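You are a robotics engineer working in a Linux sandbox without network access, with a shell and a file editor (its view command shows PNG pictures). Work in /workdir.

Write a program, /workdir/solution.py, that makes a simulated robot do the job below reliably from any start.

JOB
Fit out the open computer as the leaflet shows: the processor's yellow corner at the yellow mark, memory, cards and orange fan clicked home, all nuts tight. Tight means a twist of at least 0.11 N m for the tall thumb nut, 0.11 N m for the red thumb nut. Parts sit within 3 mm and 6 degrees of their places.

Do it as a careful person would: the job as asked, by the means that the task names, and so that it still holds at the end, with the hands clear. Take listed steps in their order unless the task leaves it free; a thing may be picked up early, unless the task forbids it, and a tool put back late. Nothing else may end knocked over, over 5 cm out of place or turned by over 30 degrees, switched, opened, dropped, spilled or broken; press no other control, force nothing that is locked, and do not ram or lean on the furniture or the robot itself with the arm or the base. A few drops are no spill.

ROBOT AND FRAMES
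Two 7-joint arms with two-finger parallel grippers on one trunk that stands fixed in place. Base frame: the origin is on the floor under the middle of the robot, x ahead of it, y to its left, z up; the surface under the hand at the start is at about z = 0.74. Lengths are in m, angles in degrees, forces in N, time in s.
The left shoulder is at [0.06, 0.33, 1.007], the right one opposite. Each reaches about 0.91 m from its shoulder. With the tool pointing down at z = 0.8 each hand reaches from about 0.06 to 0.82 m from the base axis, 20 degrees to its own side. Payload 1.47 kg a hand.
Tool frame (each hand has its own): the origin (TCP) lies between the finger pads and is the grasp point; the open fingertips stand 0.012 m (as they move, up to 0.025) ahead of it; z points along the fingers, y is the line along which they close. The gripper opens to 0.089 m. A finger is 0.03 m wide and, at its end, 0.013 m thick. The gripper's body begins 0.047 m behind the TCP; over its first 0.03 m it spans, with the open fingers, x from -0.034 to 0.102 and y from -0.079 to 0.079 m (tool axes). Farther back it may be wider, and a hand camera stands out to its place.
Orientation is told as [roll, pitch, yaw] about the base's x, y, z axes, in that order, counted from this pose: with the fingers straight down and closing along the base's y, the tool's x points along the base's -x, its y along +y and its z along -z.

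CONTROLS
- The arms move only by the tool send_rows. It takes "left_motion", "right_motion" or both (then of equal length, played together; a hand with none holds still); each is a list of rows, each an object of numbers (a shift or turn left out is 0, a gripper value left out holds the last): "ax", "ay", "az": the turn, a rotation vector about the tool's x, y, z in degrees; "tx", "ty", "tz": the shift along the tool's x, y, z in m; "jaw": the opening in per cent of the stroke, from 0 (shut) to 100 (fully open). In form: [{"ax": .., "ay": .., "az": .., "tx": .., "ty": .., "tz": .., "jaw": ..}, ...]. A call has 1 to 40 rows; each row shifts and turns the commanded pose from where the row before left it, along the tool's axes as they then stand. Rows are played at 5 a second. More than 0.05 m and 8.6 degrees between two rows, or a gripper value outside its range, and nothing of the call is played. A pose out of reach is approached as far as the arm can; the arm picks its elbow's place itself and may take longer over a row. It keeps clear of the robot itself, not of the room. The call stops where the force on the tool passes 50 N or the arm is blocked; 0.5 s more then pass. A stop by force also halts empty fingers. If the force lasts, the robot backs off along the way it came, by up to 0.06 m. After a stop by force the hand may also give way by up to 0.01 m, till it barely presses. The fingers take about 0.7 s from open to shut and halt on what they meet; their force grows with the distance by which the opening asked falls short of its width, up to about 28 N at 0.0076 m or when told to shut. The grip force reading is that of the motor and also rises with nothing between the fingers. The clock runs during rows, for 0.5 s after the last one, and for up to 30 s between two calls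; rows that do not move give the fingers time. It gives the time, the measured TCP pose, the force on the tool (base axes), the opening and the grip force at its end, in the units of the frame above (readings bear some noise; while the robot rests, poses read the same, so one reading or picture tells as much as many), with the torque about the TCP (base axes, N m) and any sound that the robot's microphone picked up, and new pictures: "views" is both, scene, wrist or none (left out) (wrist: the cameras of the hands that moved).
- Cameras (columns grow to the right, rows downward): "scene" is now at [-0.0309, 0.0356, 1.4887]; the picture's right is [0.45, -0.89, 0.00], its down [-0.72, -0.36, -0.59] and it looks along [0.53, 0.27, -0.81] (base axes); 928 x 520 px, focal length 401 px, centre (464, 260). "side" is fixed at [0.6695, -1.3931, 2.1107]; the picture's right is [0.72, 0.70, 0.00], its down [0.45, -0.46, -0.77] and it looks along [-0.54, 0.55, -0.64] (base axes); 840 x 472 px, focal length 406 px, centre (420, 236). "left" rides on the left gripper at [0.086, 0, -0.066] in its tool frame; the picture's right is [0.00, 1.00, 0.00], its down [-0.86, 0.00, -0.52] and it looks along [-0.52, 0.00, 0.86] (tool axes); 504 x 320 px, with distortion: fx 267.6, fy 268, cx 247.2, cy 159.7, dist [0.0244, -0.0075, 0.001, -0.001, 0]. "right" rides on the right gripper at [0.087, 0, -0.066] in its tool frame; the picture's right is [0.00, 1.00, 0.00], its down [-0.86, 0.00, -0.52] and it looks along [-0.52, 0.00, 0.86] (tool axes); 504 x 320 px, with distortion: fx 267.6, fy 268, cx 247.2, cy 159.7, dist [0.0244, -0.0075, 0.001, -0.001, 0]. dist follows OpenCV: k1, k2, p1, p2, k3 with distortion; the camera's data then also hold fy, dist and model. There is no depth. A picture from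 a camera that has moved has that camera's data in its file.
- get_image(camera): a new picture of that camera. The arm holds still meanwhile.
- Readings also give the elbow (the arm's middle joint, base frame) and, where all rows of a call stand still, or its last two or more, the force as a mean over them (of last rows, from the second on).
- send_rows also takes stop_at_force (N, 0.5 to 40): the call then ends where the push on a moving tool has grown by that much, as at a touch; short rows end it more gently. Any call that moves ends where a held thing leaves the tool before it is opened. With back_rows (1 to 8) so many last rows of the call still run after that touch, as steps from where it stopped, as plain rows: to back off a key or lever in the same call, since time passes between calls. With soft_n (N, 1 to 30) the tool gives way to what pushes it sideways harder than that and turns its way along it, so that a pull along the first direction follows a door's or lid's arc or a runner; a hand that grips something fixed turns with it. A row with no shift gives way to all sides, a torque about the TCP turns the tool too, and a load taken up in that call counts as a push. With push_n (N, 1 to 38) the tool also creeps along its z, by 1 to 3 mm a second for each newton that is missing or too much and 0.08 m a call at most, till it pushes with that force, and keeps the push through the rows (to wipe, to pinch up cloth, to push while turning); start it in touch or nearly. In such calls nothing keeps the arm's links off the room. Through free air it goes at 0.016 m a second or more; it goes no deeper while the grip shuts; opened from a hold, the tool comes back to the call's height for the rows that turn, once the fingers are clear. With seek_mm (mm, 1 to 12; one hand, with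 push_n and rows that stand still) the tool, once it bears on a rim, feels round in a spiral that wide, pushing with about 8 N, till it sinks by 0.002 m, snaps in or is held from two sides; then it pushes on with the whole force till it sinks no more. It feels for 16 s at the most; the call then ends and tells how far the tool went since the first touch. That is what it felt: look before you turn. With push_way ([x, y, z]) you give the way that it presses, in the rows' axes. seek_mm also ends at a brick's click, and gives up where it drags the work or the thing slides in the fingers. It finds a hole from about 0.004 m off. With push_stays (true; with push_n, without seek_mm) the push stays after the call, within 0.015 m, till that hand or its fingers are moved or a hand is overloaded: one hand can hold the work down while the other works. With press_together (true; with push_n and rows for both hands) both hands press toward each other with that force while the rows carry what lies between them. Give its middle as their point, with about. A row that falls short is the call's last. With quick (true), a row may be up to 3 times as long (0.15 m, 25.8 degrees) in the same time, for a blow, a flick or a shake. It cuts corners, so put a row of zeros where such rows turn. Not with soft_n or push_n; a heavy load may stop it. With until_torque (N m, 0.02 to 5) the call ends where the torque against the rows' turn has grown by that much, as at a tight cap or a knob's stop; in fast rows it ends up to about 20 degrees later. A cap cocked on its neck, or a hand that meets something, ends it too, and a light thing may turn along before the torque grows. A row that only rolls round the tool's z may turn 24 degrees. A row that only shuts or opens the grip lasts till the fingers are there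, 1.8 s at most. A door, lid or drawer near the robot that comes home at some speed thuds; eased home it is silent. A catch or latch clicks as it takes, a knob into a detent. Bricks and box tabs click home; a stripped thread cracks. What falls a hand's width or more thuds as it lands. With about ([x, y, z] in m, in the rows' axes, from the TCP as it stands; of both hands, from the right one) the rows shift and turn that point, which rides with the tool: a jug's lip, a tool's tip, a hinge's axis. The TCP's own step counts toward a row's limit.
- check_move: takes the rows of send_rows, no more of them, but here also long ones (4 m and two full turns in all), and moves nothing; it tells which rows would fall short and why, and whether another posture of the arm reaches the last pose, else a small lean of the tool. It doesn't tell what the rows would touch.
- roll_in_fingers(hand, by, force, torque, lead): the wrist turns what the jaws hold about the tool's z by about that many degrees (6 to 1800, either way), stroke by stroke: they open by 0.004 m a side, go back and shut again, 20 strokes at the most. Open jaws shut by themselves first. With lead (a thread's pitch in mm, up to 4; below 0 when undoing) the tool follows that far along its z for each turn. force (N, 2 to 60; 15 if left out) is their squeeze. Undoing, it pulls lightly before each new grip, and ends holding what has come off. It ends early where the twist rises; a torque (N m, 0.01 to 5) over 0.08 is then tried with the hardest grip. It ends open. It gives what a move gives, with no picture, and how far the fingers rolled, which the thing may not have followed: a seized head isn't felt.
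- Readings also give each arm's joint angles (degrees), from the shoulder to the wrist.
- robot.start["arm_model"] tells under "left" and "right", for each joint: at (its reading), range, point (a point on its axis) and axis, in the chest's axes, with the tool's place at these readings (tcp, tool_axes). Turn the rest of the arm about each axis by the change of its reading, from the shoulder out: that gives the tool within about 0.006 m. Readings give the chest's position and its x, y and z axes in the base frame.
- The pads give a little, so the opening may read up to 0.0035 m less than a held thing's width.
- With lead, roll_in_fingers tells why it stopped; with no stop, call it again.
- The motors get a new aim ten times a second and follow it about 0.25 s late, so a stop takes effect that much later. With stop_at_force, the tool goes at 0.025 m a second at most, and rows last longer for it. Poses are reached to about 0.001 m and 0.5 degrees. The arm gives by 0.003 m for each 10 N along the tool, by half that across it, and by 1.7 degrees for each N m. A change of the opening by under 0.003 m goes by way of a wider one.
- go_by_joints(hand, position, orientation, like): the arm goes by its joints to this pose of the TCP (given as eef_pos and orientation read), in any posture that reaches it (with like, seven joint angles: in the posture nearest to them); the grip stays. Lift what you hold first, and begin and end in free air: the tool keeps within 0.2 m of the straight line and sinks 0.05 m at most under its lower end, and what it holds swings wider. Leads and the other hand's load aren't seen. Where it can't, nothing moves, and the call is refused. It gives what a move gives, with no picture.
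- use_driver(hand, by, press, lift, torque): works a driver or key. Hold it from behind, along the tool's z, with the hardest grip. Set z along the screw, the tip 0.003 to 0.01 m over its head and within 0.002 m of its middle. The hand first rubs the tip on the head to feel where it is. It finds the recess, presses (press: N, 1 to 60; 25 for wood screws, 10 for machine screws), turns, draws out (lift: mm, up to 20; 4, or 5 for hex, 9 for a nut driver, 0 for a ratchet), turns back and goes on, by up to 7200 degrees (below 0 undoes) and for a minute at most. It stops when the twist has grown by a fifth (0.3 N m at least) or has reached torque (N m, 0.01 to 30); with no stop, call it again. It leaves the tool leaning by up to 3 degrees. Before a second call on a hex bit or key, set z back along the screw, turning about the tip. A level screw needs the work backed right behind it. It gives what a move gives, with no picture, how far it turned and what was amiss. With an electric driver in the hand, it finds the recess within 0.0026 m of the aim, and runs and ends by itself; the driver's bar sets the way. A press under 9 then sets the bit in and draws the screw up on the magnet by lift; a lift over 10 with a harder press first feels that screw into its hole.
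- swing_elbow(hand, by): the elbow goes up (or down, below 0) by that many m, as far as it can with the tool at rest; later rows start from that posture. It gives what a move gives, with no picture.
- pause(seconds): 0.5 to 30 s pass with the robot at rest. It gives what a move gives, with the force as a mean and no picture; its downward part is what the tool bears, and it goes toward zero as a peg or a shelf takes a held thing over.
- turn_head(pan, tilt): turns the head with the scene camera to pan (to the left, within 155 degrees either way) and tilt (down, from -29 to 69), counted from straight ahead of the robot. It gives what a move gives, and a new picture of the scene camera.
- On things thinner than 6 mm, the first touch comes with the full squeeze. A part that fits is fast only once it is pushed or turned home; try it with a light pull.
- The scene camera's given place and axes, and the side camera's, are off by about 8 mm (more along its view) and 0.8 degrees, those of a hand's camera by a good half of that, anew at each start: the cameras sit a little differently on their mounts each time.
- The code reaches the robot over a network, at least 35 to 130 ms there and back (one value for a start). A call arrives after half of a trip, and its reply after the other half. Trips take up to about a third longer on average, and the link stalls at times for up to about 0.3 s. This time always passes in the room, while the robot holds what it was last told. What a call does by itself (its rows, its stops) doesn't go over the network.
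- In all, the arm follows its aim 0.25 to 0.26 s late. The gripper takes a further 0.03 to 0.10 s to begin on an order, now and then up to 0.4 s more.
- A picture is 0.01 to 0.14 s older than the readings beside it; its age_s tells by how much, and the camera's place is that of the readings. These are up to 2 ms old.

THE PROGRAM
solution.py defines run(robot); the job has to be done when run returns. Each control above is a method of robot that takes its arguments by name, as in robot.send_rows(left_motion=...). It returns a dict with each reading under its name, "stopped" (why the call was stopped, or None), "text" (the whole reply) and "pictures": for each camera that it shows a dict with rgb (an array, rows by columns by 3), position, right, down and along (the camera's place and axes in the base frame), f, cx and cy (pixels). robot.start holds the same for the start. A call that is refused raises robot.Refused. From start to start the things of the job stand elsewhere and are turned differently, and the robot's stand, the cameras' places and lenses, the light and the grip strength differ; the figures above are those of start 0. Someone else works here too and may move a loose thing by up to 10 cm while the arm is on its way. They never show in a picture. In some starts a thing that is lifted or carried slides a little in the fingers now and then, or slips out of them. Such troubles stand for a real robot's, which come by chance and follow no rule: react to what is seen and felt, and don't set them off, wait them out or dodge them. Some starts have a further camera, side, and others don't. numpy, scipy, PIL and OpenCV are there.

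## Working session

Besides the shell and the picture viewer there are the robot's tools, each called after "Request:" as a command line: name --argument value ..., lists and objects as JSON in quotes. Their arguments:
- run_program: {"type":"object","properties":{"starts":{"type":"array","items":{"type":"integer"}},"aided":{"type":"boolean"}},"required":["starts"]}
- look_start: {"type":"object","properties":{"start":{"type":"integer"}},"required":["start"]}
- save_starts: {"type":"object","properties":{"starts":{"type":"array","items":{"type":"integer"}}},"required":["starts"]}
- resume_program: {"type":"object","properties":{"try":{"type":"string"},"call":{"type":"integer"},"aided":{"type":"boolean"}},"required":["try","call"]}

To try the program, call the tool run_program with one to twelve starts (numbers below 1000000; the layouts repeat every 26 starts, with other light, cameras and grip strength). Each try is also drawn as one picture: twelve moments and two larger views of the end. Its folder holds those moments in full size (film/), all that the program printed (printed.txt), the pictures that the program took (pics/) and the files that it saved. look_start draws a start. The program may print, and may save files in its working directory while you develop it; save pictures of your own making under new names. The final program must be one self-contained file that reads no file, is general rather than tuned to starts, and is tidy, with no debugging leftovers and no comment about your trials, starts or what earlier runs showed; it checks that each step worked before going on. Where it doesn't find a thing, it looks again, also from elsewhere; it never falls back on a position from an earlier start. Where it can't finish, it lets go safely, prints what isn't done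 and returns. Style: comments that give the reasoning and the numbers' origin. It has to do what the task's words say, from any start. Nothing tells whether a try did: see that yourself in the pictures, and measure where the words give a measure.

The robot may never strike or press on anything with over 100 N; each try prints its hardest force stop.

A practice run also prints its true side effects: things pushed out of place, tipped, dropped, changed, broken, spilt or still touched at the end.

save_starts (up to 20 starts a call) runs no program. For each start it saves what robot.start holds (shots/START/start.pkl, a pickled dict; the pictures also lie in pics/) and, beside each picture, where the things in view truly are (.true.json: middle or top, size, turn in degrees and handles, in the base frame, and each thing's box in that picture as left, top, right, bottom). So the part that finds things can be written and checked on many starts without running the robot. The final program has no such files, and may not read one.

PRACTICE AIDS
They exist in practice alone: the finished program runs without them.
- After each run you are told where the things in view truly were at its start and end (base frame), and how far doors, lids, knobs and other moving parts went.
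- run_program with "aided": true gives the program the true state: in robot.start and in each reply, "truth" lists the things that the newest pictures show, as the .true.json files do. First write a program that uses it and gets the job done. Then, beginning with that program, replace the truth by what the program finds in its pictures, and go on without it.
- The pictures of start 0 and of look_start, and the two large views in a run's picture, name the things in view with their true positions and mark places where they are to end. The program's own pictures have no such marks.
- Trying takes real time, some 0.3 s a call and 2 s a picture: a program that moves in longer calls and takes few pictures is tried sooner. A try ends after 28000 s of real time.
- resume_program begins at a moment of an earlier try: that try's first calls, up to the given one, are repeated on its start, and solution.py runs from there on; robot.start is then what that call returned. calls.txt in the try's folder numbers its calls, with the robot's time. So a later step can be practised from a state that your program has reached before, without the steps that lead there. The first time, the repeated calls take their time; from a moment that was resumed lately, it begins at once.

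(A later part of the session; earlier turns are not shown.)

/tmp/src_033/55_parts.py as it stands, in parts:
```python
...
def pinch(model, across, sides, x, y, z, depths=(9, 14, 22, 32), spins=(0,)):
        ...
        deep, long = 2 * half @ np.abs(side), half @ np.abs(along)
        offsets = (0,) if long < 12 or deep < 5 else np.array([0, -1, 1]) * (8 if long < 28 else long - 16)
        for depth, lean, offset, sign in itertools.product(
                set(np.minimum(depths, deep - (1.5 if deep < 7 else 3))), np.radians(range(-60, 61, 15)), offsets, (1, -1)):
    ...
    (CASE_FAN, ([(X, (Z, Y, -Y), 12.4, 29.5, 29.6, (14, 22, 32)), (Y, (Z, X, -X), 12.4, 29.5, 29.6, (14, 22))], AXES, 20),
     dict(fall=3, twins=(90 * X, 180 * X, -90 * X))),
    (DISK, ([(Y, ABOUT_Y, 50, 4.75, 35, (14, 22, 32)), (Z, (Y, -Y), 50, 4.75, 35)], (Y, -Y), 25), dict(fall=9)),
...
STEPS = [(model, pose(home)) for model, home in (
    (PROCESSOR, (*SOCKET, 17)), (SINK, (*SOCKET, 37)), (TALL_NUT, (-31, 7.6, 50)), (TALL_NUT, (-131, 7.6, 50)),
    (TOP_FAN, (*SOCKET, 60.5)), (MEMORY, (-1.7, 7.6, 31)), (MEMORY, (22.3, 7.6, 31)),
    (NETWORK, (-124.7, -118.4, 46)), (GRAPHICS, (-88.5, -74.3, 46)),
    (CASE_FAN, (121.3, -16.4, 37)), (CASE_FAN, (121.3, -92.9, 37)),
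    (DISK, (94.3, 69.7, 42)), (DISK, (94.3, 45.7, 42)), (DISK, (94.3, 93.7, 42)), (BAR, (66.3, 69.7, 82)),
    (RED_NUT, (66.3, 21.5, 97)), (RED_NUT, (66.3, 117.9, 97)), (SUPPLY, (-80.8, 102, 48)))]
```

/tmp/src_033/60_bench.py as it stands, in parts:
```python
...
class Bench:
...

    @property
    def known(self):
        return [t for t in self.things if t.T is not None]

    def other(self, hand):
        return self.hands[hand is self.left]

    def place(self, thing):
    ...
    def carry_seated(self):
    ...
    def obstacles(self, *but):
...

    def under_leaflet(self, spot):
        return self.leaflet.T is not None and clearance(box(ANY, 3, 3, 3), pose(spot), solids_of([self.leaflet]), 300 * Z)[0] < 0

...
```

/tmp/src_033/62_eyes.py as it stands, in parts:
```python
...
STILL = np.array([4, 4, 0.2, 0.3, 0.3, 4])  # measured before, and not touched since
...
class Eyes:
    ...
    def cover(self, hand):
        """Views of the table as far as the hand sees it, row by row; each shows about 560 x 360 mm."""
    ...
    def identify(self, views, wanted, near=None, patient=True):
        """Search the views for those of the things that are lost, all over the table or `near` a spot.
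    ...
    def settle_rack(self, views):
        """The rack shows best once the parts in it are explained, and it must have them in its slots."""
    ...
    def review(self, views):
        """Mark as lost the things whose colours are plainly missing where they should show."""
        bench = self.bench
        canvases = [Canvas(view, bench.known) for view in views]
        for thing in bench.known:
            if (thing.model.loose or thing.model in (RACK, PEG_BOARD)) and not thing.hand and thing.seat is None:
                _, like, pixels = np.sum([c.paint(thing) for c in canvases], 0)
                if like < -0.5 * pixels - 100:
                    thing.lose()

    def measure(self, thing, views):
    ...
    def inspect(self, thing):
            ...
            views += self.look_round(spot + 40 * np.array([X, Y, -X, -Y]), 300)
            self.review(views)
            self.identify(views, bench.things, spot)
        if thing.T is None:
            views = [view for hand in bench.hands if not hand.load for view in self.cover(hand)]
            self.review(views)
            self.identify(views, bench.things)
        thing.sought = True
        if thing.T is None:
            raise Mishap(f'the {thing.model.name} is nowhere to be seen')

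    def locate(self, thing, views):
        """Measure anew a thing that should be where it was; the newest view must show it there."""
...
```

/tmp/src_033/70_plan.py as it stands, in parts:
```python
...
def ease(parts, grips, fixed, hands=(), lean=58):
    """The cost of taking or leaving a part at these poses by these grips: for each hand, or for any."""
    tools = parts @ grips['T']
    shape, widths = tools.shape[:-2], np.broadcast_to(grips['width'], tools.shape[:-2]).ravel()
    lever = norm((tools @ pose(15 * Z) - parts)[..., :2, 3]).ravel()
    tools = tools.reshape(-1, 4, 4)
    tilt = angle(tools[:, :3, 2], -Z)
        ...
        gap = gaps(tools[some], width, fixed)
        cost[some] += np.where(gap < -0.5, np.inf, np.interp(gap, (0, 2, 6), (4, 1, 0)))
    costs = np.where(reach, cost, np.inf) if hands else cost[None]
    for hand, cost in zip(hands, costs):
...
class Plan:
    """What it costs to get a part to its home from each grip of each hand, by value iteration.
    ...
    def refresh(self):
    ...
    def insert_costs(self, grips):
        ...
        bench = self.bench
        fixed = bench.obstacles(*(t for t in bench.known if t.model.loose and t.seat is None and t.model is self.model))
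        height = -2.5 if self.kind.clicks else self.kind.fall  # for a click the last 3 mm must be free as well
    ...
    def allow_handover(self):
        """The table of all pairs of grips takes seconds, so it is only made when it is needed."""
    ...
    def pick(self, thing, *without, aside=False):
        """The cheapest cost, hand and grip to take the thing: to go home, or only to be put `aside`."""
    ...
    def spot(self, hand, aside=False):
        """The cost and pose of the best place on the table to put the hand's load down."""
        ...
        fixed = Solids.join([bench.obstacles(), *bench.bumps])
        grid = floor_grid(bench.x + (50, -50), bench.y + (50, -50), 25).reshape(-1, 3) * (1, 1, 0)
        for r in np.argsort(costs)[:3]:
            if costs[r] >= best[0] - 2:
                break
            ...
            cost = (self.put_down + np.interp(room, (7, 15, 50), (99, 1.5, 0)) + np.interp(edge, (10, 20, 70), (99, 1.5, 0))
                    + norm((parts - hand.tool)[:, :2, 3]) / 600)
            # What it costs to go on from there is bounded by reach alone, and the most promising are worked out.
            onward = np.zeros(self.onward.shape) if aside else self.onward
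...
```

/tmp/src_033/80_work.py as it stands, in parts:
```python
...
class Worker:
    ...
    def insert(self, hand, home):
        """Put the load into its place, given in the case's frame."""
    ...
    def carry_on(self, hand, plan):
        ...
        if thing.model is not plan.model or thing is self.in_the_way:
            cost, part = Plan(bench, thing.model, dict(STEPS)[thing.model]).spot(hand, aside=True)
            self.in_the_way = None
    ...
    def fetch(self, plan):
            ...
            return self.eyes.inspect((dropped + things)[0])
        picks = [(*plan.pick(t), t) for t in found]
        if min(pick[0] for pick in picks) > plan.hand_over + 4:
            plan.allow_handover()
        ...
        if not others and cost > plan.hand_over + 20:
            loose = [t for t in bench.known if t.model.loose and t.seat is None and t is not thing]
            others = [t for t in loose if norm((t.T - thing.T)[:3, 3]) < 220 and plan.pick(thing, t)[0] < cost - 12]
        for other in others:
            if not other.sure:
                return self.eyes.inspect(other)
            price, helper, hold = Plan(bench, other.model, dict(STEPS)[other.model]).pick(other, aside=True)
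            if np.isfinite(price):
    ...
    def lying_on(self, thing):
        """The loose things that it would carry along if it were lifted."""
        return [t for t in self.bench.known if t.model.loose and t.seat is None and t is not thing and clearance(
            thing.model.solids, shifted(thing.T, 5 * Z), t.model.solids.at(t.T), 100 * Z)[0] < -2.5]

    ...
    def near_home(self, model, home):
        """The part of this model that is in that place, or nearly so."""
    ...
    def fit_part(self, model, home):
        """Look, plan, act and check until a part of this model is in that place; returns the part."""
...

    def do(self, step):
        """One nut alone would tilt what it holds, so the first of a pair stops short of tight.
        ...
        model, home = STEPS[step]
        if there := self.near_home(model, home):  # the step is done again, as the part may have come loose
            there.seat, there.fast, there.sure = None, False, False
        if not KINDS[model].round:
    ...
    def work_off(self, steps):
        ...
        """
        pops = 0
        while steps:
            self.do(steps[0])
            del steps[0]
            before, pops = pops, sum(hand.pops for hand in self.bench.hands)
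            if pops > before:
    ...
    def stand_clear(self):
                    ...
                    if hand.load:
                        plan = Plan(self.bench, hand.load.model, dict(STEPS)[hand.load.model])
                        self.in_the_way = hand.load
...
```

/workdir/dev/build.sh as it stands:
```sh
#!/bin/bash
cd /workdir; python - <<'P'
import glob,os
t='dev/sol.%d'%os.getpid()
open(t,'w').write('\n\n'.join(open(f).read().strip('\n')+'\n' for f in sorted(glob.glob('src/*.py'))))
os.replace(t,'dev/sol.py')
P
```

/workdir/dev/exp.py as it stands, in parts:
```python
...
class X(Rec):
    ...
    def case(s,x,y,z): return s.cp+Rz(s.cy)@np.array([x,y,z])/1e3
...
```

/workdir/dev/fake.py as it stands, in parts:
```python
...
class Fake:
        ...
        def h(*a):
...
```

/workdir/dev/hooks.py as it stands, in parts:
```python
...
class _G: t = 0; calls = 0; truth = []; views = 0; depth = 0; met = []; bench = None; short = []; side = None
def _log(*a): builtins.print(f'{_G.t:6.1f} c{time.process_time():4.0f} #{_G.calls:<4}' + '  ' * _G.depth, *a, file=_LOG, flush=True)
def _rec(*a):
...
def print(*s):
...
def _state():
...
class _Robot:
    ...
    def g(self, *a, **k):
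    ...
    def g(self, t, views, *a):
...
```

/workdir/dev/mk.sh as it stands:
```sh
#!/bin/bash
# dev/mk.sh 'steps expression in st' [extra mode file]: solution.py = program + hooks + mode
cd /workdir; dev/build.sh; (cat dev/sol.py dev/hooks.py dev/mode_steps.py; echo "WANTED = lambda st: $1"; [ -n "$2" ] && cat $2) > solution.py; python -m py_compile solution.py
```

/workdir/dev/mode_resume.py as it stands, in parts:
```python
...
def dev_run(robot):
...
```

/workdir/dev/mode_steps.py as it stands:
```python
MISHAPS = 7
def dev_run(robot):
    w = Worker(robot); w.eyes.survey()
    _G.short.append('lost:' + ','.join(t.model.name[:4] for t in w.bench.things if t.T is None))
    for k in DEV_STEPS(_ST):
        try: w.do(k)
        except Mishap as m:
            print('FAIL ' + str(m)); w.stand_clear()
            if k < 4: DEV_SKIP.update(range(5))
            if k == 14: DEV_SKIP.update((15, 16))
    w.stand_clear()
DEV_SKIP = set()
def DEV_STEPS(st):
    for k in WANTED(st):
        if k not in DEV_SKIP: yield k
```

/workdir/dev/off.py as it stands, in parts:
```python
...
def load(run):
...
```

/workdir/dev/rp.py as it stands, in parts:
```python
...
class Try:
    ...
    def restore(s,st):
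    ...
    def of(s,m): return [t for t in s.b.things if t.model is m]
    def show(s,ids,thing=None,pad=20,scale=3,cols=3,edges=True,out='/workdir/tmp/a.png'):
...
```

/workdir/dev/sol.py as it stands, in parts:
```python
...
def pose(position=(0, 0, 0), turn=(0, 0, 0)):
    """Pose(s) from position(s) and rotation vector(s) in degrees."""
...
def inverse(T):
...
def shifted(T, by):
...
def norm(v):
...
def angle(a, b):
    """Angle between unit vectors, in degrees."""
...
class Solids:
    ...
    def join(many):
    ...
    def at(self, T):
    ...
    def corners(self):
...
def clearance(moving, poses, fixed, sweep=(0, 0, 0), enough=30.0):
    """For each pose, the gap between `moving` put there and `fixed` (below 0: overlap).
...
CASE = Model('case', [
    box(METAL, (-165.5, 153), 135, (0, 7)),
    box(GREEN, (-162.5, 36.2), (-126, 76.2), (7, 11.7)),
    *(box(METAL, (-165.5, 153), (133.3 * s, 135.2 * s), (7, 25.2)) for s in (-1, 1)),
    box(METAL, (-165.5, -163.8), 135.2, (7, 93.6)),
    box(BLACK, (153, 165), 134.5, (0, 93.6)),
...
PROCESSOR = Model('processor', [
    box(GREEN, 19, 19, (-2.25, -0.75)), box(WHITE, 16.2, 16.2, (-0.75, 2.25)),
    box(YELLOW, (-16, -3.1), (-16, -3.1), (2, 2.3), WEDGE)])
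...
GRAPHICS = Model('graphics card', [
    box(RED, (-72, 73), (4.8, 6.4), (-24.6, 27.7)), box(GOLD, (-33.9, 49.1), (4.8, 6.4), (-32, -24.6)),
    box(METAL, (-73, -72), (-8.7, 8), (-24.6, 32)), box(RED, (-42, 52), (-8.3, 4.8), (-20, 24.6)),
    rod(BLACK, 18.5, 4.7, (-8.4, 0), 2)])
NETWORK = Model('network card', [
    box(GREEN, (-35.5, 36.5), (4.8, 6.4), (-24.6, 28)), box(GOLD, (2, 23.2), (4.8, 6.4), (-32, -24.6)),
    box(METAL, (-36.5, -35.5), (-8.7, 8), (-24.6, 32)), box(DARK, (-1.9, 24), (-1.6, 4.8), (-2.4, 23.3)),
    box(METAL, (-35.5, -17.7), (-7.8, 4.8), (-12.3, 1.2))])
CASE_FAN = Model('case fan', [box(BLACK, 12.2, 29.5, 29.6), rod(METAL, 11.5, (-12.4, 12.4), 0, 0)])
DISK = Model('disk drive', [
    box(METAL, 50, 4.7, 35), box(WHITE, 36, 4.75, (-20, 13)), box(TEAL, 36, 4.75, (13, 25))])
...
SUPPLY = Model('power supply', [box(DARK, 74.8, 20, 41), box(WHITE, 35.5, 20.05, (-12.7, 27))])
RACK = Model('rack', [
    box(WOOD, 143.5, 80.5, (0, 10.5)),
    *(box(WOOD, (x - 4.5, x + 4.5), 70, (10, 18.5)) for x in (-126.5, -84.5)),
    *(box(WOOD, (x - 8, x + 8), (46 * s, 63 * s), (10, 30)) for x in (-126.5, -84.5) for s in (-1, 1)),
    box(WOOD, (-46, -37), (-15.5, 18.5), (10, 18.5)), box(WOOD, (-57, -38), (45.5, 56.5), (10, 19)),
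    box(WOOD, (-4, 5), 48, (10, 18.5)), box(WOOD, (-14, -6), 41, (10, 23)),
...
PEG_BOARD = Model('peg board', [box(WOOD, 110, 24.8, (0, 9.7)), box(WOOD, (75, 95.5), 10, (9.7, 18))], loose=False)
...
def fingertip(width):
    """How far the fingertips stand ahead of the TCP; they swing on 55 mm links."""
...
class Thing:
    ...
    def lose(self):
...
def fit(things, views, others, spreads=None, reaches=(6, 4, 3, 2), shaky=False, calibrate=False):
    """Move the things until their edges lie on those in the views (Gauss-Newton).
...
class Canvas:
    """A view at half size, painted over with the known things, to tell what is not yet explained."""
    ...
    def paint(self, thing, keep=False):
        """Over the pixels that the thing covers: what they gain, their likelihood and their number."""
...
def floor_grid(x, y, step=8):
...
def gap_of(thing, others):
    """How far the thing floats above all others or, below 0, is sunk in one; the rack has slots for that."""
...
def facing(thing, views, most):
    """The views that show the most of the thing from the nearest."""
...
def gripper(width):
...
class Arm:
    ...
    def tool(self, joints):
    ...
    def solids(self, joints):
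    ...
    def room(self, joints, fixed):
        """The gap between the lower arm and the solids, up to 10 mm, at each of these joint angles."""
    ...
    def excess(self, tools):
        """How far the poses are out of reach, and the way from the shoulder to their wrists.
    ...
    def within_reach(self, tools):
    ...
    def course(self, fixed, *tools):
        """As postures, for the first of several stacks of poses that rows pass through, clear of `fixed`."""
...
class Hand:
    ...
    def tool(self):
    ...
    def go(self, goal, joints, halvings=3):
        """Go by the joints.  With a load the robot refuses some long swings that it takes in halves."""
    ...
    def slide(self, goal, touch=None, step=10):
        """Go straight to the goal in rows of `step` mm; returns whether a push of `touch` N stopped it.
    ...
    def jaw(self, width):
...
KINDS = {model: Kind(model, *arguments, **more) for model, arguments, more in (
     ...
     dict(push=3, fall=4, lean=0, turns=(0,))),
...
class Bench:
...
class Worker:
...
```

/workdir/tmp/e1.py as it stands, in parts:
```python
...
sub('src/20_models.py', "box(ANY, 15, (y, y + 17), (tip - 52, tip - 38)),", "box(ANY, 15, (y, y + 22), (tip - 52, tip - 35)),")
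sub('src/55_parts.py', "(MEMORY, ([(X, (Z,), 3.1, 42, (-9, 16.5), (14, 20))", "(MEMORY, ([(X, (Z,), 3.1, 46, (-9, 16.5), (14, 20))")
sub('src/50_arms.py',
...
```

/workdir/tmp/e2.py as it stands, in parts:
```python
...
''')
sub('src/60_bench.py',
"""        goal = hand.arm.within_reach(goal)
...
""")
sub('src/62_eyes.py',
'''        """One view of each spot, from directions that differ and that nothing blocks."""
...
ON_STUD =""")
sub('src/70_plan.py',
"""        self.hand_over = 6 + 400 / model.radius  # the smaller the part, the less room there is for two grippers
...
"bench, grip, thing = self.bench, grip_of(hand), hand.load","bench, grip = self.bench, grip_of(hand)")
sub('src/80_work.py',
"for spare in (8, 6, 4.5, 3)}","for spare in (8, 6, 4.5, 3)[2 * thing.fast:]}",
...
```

```bash
cd /workdir
python3 - <<'EOF'
import sys; sys.path.insert(0,'dev')
from sub import sub
sub('src/70_plan.py',
"""        cost[some] += np.where(gap < -0.5, np.inf, np.interp(gap, (0, 2, 6), (4, 1, 0)))
""","""        cost[some] += np.where(gap < -2.5, np.inf, np.interp(gap, (-2.5, -0.5, 0, 2, 6), (40, 12, 4, 1, 0)))
""",
'''    """The cost of taking or leaving a part at these poses by these grips: for each hand, or for any."""
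''','''    """The cost of taking or leaving a part at these poses by these grips: for each hand, or for any.

    The gaps allow for 3 mm of play beside each finger, so as a last resort they may be a little below 0.
    """
''',
"""        grid = floor_grid(bench.x + (50, -50), bench.y + (50, -50), 25).reshape(-1, 3) * (1, 1, 0)
""","""        grid = floor_grid(bench.x + (50, -50), bench.y + (50, -50), 25).reshape(-1, 3) * (1, 1, 0)
        ends = np.array([hand.tool, hand.tool if aside else bench.case.T @ self.home])
""",
"""                    + norm((parts - hand.tool)[:, :2, 3]) / 600)
""","""                    + norm((parts[:, None] - ends)[..., :2, 3]).sum(1) / 300)
""")
sub('src/55_parts.py', "dict(fall=3, twins=(90 * X, 180 * X, -90 * X))", "dict(fall=0, twins=(90 * X, 180 * X, -90 * X))")
sub('src/60_bench.py',
"""    def under_leaflet(self, spot):
""","""    def in_case(self, thing):
        return (np.abs(inverse(self.case.T) @ thing.T)[:2, 3] < CASE.corners[:, :2].max(0)).all()

    def under_leaflet(self, spot):
""")
sub('src/62_eyes.py',
'''        """Mark as lost the things whose colours are plainly missing where they should show."""
        bench = self.bench
        canvases = [Canvas(view, bench.known) for view in views]
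        for thing in bench.known:
            if (thing.model.loose or thing.model in (RACK, PEG_BOARD)) and not thing.hand and thing.seat is None:
                _, like, pixels = np.sum([c.paint(thing) for c in canvases], 0)
                if like < -0.5 * pixels - 100:
                    thing.lose()
''','''        """Mark as lost the things whose colours or edges are missing where they should show, and all that they carry.

        Even of the rack's faint edges a quarter are met; by chance, about a tenth are.
        """
        bench, gone = self.bench, []
        canvases = [Canvas(view, bench.known) for view in views]
        for thing in bench.lying + [t for t in bench.known if t.model in (RACK, PEG_BOARD)]:
            _, like, pixels = np.sum([c.paint(thing) for c in canvases], 0)
            first, (share, count) = thing.T, fit([thing], facing(thing, views, 4), bench.known, [STILL / 4], (3, 2))
            thing.T = first
            if like < -0.5 * pixels - 100 or share * count < 0.17 * count - 8:
                gone += [thing] + [t for t in bench.lying if not thing.model.loose and gap_of(t, [thing]) < 3]
        for thing in set(gone):
            thing.lose()
''',
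"""            self.review(views)
            self.identify(views, bench.things, spot)
        if thing.T is None:
            views = [view for hand in bench.hands if not hand.load for view in self.cover(hand)]
            self.review(views)
            self.identify(views, bench.things)
""","""            self.review(views)
            if bench.rack.T is not None:
                self.identify(views, bench.things, spot)
        if thing.T is None:
            views += [view for hand in bench.hands if not hand.load for view in self.cover(hand)]
            self.review(views)
            if bench.rack.T is None:
                self.identify(views, bench.things, patient=False)
                self.settle_rack(views)
            self.identify(views, bench.things)
""")
sub('src/60_bench.py',
"""    def other(self, hand):
""","""    @property
    def lying(self):
        \"\"\"The known parts that are neither built in nor in a hand.\"\"\"
        return [t for t in self.known if t.model.loose and t.seat is None and not t.hand]

    def other(self, hand):
""")
sub('src/80_work.py',
"""        picks = [(*plan.pick(t), t) for t in found]
        if min(pick[0]""","""        found = [t for t in found if bench.in_case(t)] or found  # one that fell into the case is in the way there
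        picks = [(*plan.pick(t), t) for t in found]
        if min(pick[0]""",
"""            loose = [t for t in bench.known if t.model.loose and t.seat is None and t is not thing]
            others = [t for t in loose if norm((t.T - thing.T)[:3, 3]) < 220 and plan.pick(thing, t)[0] < cost - 12]
        for other in others:
""","""            near = [t for t in bench.lying if t is not thing and norm((t.T - thing.T)[:3, 3]) < 220]
            others = [t for t in near if plan.pick(thing, t)[0] < cost - 12]
        for other in others:
            if (thing.model, other.model) == (NETWORK, GRAPHICS):  # the leaflet has both cards in one step
                self.fit_part(GRAPHICS, HOMES[GRAPHICS])
                return plan.refresh()
""",
"""        return [t for t in self.bench.known if t.model.loose and t.seat is None and t is not thing and clearance(
""","""        return [t for t in self.bench.lying if t is not thing and clearance(
""",
"Plan(bench, thing.model, dict(STEPS)[thing.model])","Plan(bench, thing.model, HOMES[thing.model])",
"Plan(bench, other.model, dict(STEPS)[other.model])","Plan(bench, other.model, HOMES[other.model])",
"dict(STEPS)[hand.load.model]","HOMES[hand.load.model]",
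"""    def do(self, step):""","""    def do(self, step, again=False):""",
"""        if there := self.near_home(model, home):  # the step is done again, as the part may have come loose
""","""        if again and (there := self.near_home(model, home)):
""",
"""        pops = 0
        while steps:
            self.do(steps[0])
            del steps[0]
""","""        pops, done = 0, []
        while steps:
            self.do(steps[0], steps[0] in done)
            done.append(steps.pop(0))
""")
sub('src/55_parts.py',"""(SUPPLY, (-80.8, 102, 48)))]
""","""(SUPPLY, (-80.8, 102, 48)))]
HOMES = dict(STEPS)
""")
sub('src/70_plan.py',"""bench.obstacles(*(t for t in bench.known if t.model.loose and t.seat is None and t.model is self.model))""",
"""bench.obstacles(*(t for t in bench.lying if t.model is self.model))""")
EOF
dev/build.sh; cat > tmp/q.py <<'EOF'
import sys; sys.path.insert(0,'/workdir/dev')
from rp import *
t=Try('033_start421')
e=[e for e in t.ev if e[0]=='act' and e[1]=='drag']
t.restore(e[0][-1]); n=t.of(NETWORK)[0]; g=t.of(GRAPHICS)[0]; b=t.b
p=Plan(b,NETWORK,HOMES[NETWORK]); p.allow_handover()
print(421,p.pick(n)[0],p.pick(n,g)[0],p.inserts.min(1),np.isfinite(p.inserts).sum(1))
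g.seat=HOMES[GRAPHICS]; b.carry_seated(); p.refresh(); print(' gfx in:',p.pick(n)[0],p.inserts.min(1),(p.inserts<6).sum(1))
t=Try('033_start415'); e=[e for e in t.ev if e[0]=='act' and e[1][0]=='v'][0]; t.restore(e[-1]); b=t.b
p=Plan(b,PROCESSOR,HOMES[PROCESSOR]); c,T=p.spot(b.left); print(415,c,T[:3,3])
t=Try('033_start416'); e=[e for e in t.ev if e[0]=='act' and e[1][:4]=='disk'][1]; t.restore(e[-1]); b=t.b
p=Plan(b,DISK,STEPS[11][1]); p.allow_handover(); print(416,[(b.in_case(d),round(p.pick(d)[0],1)) for d in t.of(DISK)])
t=Try('033_start417'); e=[e for e in t.ev if e[0]=='identify' and e[3] is not None][2]; t.restore(e[-1]); b=t.b
k=b.known; t0=time.process_time(); t.eyes.review(t.views(e[2])); print(417,[x.model.name for x in k if x.T is None],time.process_time()-t0)
EOF
python3 tmp/q.py
```

```text
421 53.19159357760497 23.4251130862802 [0.41 1.14] [82 56]
 gfx in: 25.59549968667004 [0.41 1.14] [62 36]
415 13.009998538071095 [515.   -31.   742.25]
416 [(np.True_, np.float64(inf)), (np.False_, np.float64(0.0)), (np.False_, np.float64(0.0))]
417 ['rack', 'disk drive', 'disk drive'] 2.1082350289999994
```

```bash
cd /workdir && cat >> dev/rp.py <<'EOF'
def why2(t,n,home=None,top=8):
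    b=t.b; p=Plan(b,n.model,HOMES[n.model] if home is None else home); p.allow_handover()
    G=p.grips; tools=n.T@G['T']; tilt=angle(tools[:,:3,2],-Z)
    others=[('room%d'%i,b.room[i:i+1]) for i in range(len(b.room))]+[(o.model.name[:6],o.model.solids.at(o.T)) for o in b.known if o is not n and not o.hand and o is not b.case]
    others+=[('case%d'%i,CASE.solids.at(b.case.T)[i:i+1]) for i in range(len(CASE.solids))]*bool(norm(n.T[:3,3]-b.case.T[:3,3])<300)
    print(n.model.name,'pick',round(p.pick(n)[0],1),'at',n.T[:3,3].round(),'case',(inverse(b.case.T)@n.T)[:3,3].round(),'up',n.T[2,:3].round(2))
    ks=np.flatnonzero(tilt<65); al=np.array([gaps(tools[k:k+1],G['width'][k],b.obstacles(n))[0] for k in ks])
    for k in ks[np.argsort(-al)[:top]]:
        gs=sorted((round(float(gaps(tools[k:k+1],G['width'][k],s)[0]),1),nm) for nm,s in others)
        print('  tilt %.0f w %.0f'%(tilt[k],G['width'][k]),gs[:3],'onward',p.onward[:,k].round(),'excess',[round(float(h.arm.excess(tools[k])[0])) for h in b.hands])
    return p
EOF
cat > tmp/q.py <<'EOF'
import sys; sys.path.insert(0,'/workdir/dev')
from rp import *
t=Try('033_start416'); e=[e for e in t.ev if e[0]=='act' and e[1][:4]=='disk'][1]; t.restore(e[-1]); b=t.b
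d=t.of(DISK)[0]; why2(t,d)
t.show([145,146,147],d,pad=50,scale=2)
EOF
python3 tmp/q.py
```

```text
disk drive pick inf at [539. 267. 777.] case [86. 69. 37.] up [ 0.01 -1.    0.03]
  tilt 16 w 70 [(-4.3, 'case5'), (-4.0, 'case f'), (4.2, 'case55')] onward [23. 21.] excess [-227, -36]
  tilt 16 w 70 [(-4.3, 'case5'), (-4.0, 'case f'), (4.2, 'case55')] onward [23. 21.] excess [-227, -36]
  tilt 2 w 70 [(-4.3, 'case f'), (4.1, 'case5'), (4.5, 'case54')] onward [19. 18.] excess [-230, 17]
  tilt 2 w 70 [(-4.3, 'case f'), (4.1, 'case5'), (4.5, 'case54')] onward [19. 18.] excess [-230, 17]
  tilt 31 w 70 [(-5.0, 'case68'), (0.3, 'case69'), (3.1, 'case5')] onward [26. 25.] excess [-225, -52]
  tilt 15 w 70 [(-5.3, 'case f'), (2.5, 'case5'), (4.1, 'case56')] onward [20. 19.] excess [-226, 75]
  tilt 15 w 70 [(-5.3, 'case f'), (2.5, 'case5'), (3.9, 'case69')] onward [20. 19.] excess [-226, 75]
  tilt 30 w 70 [(-5.3, 'case f'), (-1.8, 'case69'), (1.4, 'case5')] onward [25. 24.] excess [-216, 136]
```

View /workdir/tmp/a.png

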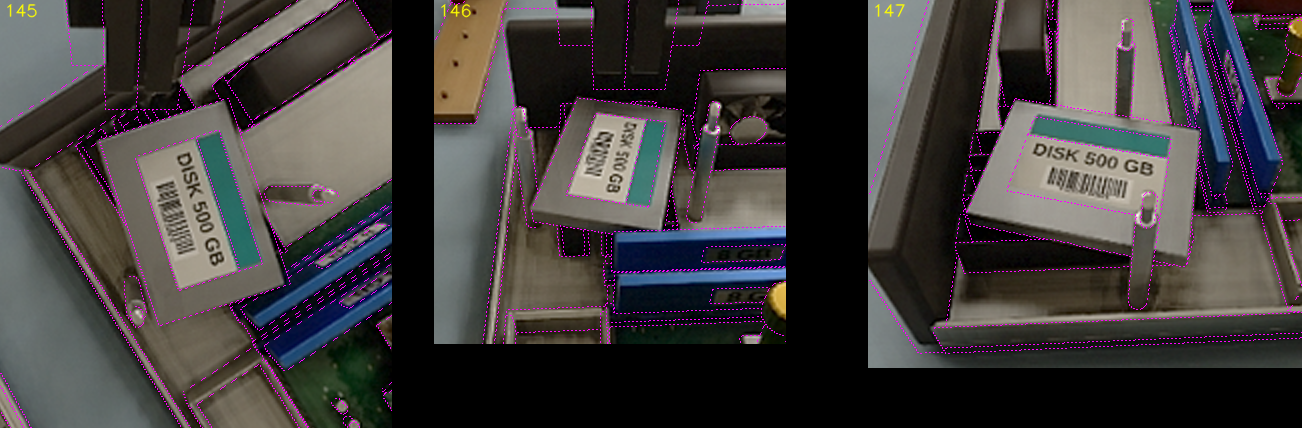

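```bash
cd /workdir && cat >> tmp/q.py <<'EOF'
G=KINDS[DISK].grips; tools=d.T@G['T']; tilt=angle(tools[:,:3,2],-Z); C=inverse(b.case.T)
for f in t.of(CASE_FAN): print((C@f.T).round(1)[:3].ravel())
for k in np.flatnonzero(tilt<20)[::2]:
    w=G['width'][k]; T=tools[k]@pose(-3*Z); g=gripper(w+6)
    print(round(tilt[k]),(C@tools[k]@pose(fingertip(w)*Z))[:3,3].round(),[round(float(clearance(g[i:i+1],T,b.obstacles(d),-150*T[:3,2],8)[0])) for i in range(len(g))])
EOF
python3 tmp/q.py | tail -13
```

```text
  tilt 15 w 70 [(-5.3, 'case f'), (2.5, 'case5'), (3.9, 'case69')] onward [20. 19.] excess [-226, 75]
  tilt 30 w 70 [(-5.3, 'case f'), (-1.8, 'case69'), (1.4, 'case5')] onward [25. 24.] excess [-216, 136]
[  1.   -0.    0.  122.3   0.    1.    0.  -91.9  -0.   -0.    1.   37. ]
[  1.   -0.    0.  121.7   0.    1.    0.  -16.   -0.   -0.    1.   37. ]
15 [93. 67. 39.] [1, -5, -9, -13, 4, 8, 5, 8, 8, 8, 4, 8, 8, 8, 8]
15 [126.  58.  38.] [-1, -5, 8, 8, 2, 8, 8, 8, 8, 8, 6, 8, 8, 8, 8]
15 [60. 75. 39.] [4, 8, 8, 8, -8, -10, -7, -7, 8, 8, 8, 8, 8, 8, 8]
2 [86. 69. 35.] [1, -5, -9, -6, 7, 8, 8, 8, 8, 8, 8, 8, 8, 8, 8]
2 [119.  60.  35.] [0, -4, 8, 8, 6, 8, 4, 4, 6, 8, 8, 8, 8, 8, 8]
2 [53. 77. 35.] [1, 6, 6, 8, -8, -10, -7, -7, 6, 8, 8, 8, 8, 8, 8]
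16 [79. 70. 39.] [1, -5, -6, -2, 5, 8, 8, 8, 8, 8, 8, 8, 8, 8, 8]
16 [112.  62.  38.] [0, -4, 8, 8, -2, 3, -4, -4, 3, 8, 1, 8, 8, 8, 8]
16 [46. 79. 39.] [0, 5, 0, 4, -8, -10, -7, -7, 7, 8, 8, 8, 8, 2, 8]
```

```bash
cd /workdir && python3 - <<'EOF'
import sys; sys.path.insert(0,'dev')
from sub import sub
sub('src/55_parts.py',
"""        offsets = (0,) if long < 12 or deep < 5 else np.array([0, -1, 1]) * (8 if long < 28 else long - 16)
""","""        most = 0 if long < 12 or deep < 5 else 8 if long < 28 else long - 16
        offsets = np.unique(np.linspace(-most, most, 3 if most < 25 else 5))
""")
EOF
dev/build.sh; cat > tmp/q.py <<'EOF'
import sys; sys.path.insert(0,'/workdir/dev')
from rp import *
print({m.name[:5]:len(k.grips) for m,k in KINDS.items()})
t=Try('033_start416'); e=[e for e in t.ev if e[0]=='act' and e[1][:4]=='disk'][1]; t.restore(e[-1]); b=t.b
t0=time.process_time(); d=t.of(DISK)[0]; why2(t,d,top=2); print(time.process_time()-t0)
EOF
python3 tmp/q.py; (timeout 500 python3 dev/fake.py 5 1 > tmp/f1.txt 2>&1 &) ; timeout 500 python3 dev/fake.py 17 18 > tmp/f2.txt 2>&1; sleep 5; cut -c1-420 tmp/f1.txt tmp/f2.txt
```

```text
{'proce': 72, 'heat ': 422, 'tall ': 432, 'red t': 432, 'orang': 216, 'memor': 722, 'netwo': 416, 'graph': 900, 'case ': 810, 'disk ': 1020, 'clamp': 288, 'power': 1080}
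disk drive pick 20.0 at [539. 267. 777.] case [86. 69. 37.] up [ 0.01 -1.    0.03]
  tilt 2 w 70 [(4.3, 'case68'), (4.4, 'case f'), (4.7, 'case56')] onward [19. 18.] excess [-230, 32]
  tilt 2 w 70 [(4.3, 'case68'), (4.4, 'case f'), (4.7, 'case56')] onward [19. 18.] excess [-230, 32]
32.816558542
5 cpu 83 t 1557 go 64  proc:R15v proc:Li heat:Li tall:Li tall:Li oran:Li memo:L15i15 memo:L15i15 grap:Li netw:L4>R55i30 case:Li case:Li disk:Li disk:Li disk:Li clam:Li red:L3i red:Li powe:Li
1 cpu 131 t 1632 go 65  proc:L14i heat:Li tall:Li tall:Li oran:Li memo:L15i15 memo:L15i15 netw:L10>R45i30 grap:L>R45i30 case:Li case:Li disk:Li disk:Li disk:Li clam:Li red:L15v15 red:Li red:L30v30 red:Li powe:Li
17 cpu 130 t 1708 go 75  proc:Rv proc:Li heat:Li tall:Li tall:Li oran:Li memo:L15i15 memo:L15i15 netw:L1>R46i45 grap:L>R45i30 case:Li case:L4i disk:Li disk:Li disk:L30i30 clam:Li red:L15v15 red:Li red:R45v45 red:Li powe:Li
18 cpu 88 t 1590 go 57  proc:L15v15 proc:Li heat:Li tall:Li tall:L30v30 tall:Li oran:Li memo:L15i15 memo:L15i15 netw:L11i grap:L9>R46i15 case:Li case:Li disk:Li disk:Li disk:Li clam:Li red:L5i red:L5i powe:Li
```

```bash
cd /workdir && cat > dev/mode_drops.py <<'EOF'
MISHAPS = 6
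_DR, _FATE = np.random.default_rng(_ST), {}
def _drop(hand):
    _FATE[hand.load] = None; _log('DROP', hand.load.model.name, hand.tool[:3, 3]); _G.short.append('DROP')
    hand.jaw(hand.width + 10); hand.jaw(0)
def _fate(hand):
    if hand.load and hand.load not in _FATE: _FATE[hand.load] = _DR.choice(['rise', 'travel', 'none'], p=[0.15, 0.45, 0.4])
    return _FATE.get(hand.load)
_rise, _travel = Bench.rise, Bench.travel
def _rise2(self, hand):
    if _fate(hand) == 'rise':
        hand.slide(shifted(hand.aim, (self.gate(hand, hand.aim, Z) - hand.aim)[:3, 3] * _DR.uniform(0.3, 1)), 16); _drop(hand)
    return _rise(self, hand)
def _travel2(self, hand, goal, *then, alone=True):
    if _fate(hand) == 'travel':
        self.park(self.other(hand))
        ends, strain = (a[0] for a in hand.arm.course(self.obstacles(), hand.arm.within_reach(goal)[None]))
        mid = hand.joints + min(_DR.uniform(0.1, 1.15), 1) * (ends[strain.argmin()] - hand.joints)
        if self.passable(hand, hand.joints, mid, self.round_about(hand)):
            hand.go(hand.arm.tool(mid), mid); _drop(hand)
    return _travel(self, hand, goal, *then, alone=alone)
Bench.rise, Bench.travel = _rise2, _travel2
Worker.do = lambda self, k, again=False: self.fit_part(*STEPS[k])
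_print = builtins.print
def run(robot):
    robot = _Robot(robot)
    try: dev_run(robot)
    except Exception: _log(traceback.format_exc()); _G.short.append('EXC ' + ' | '.join(traceback.format_exc().strip().split('\n')[-4:])[-300:])
    if _G.bench: _rec('end', _state())
    open('short.txt', 'w').write(' '.join(_G.short))
    _print(f't {_G.t:.0f} cpu {time.process_time():.0f} drops {_G.short.count("DROP")}', *(s for s in _G.short if 'FAIL' in s or 'EXC' in s))
EOF
dev/mk.sh 'range(18)' dev/mode_drops.py
```

```text
(no output)
```

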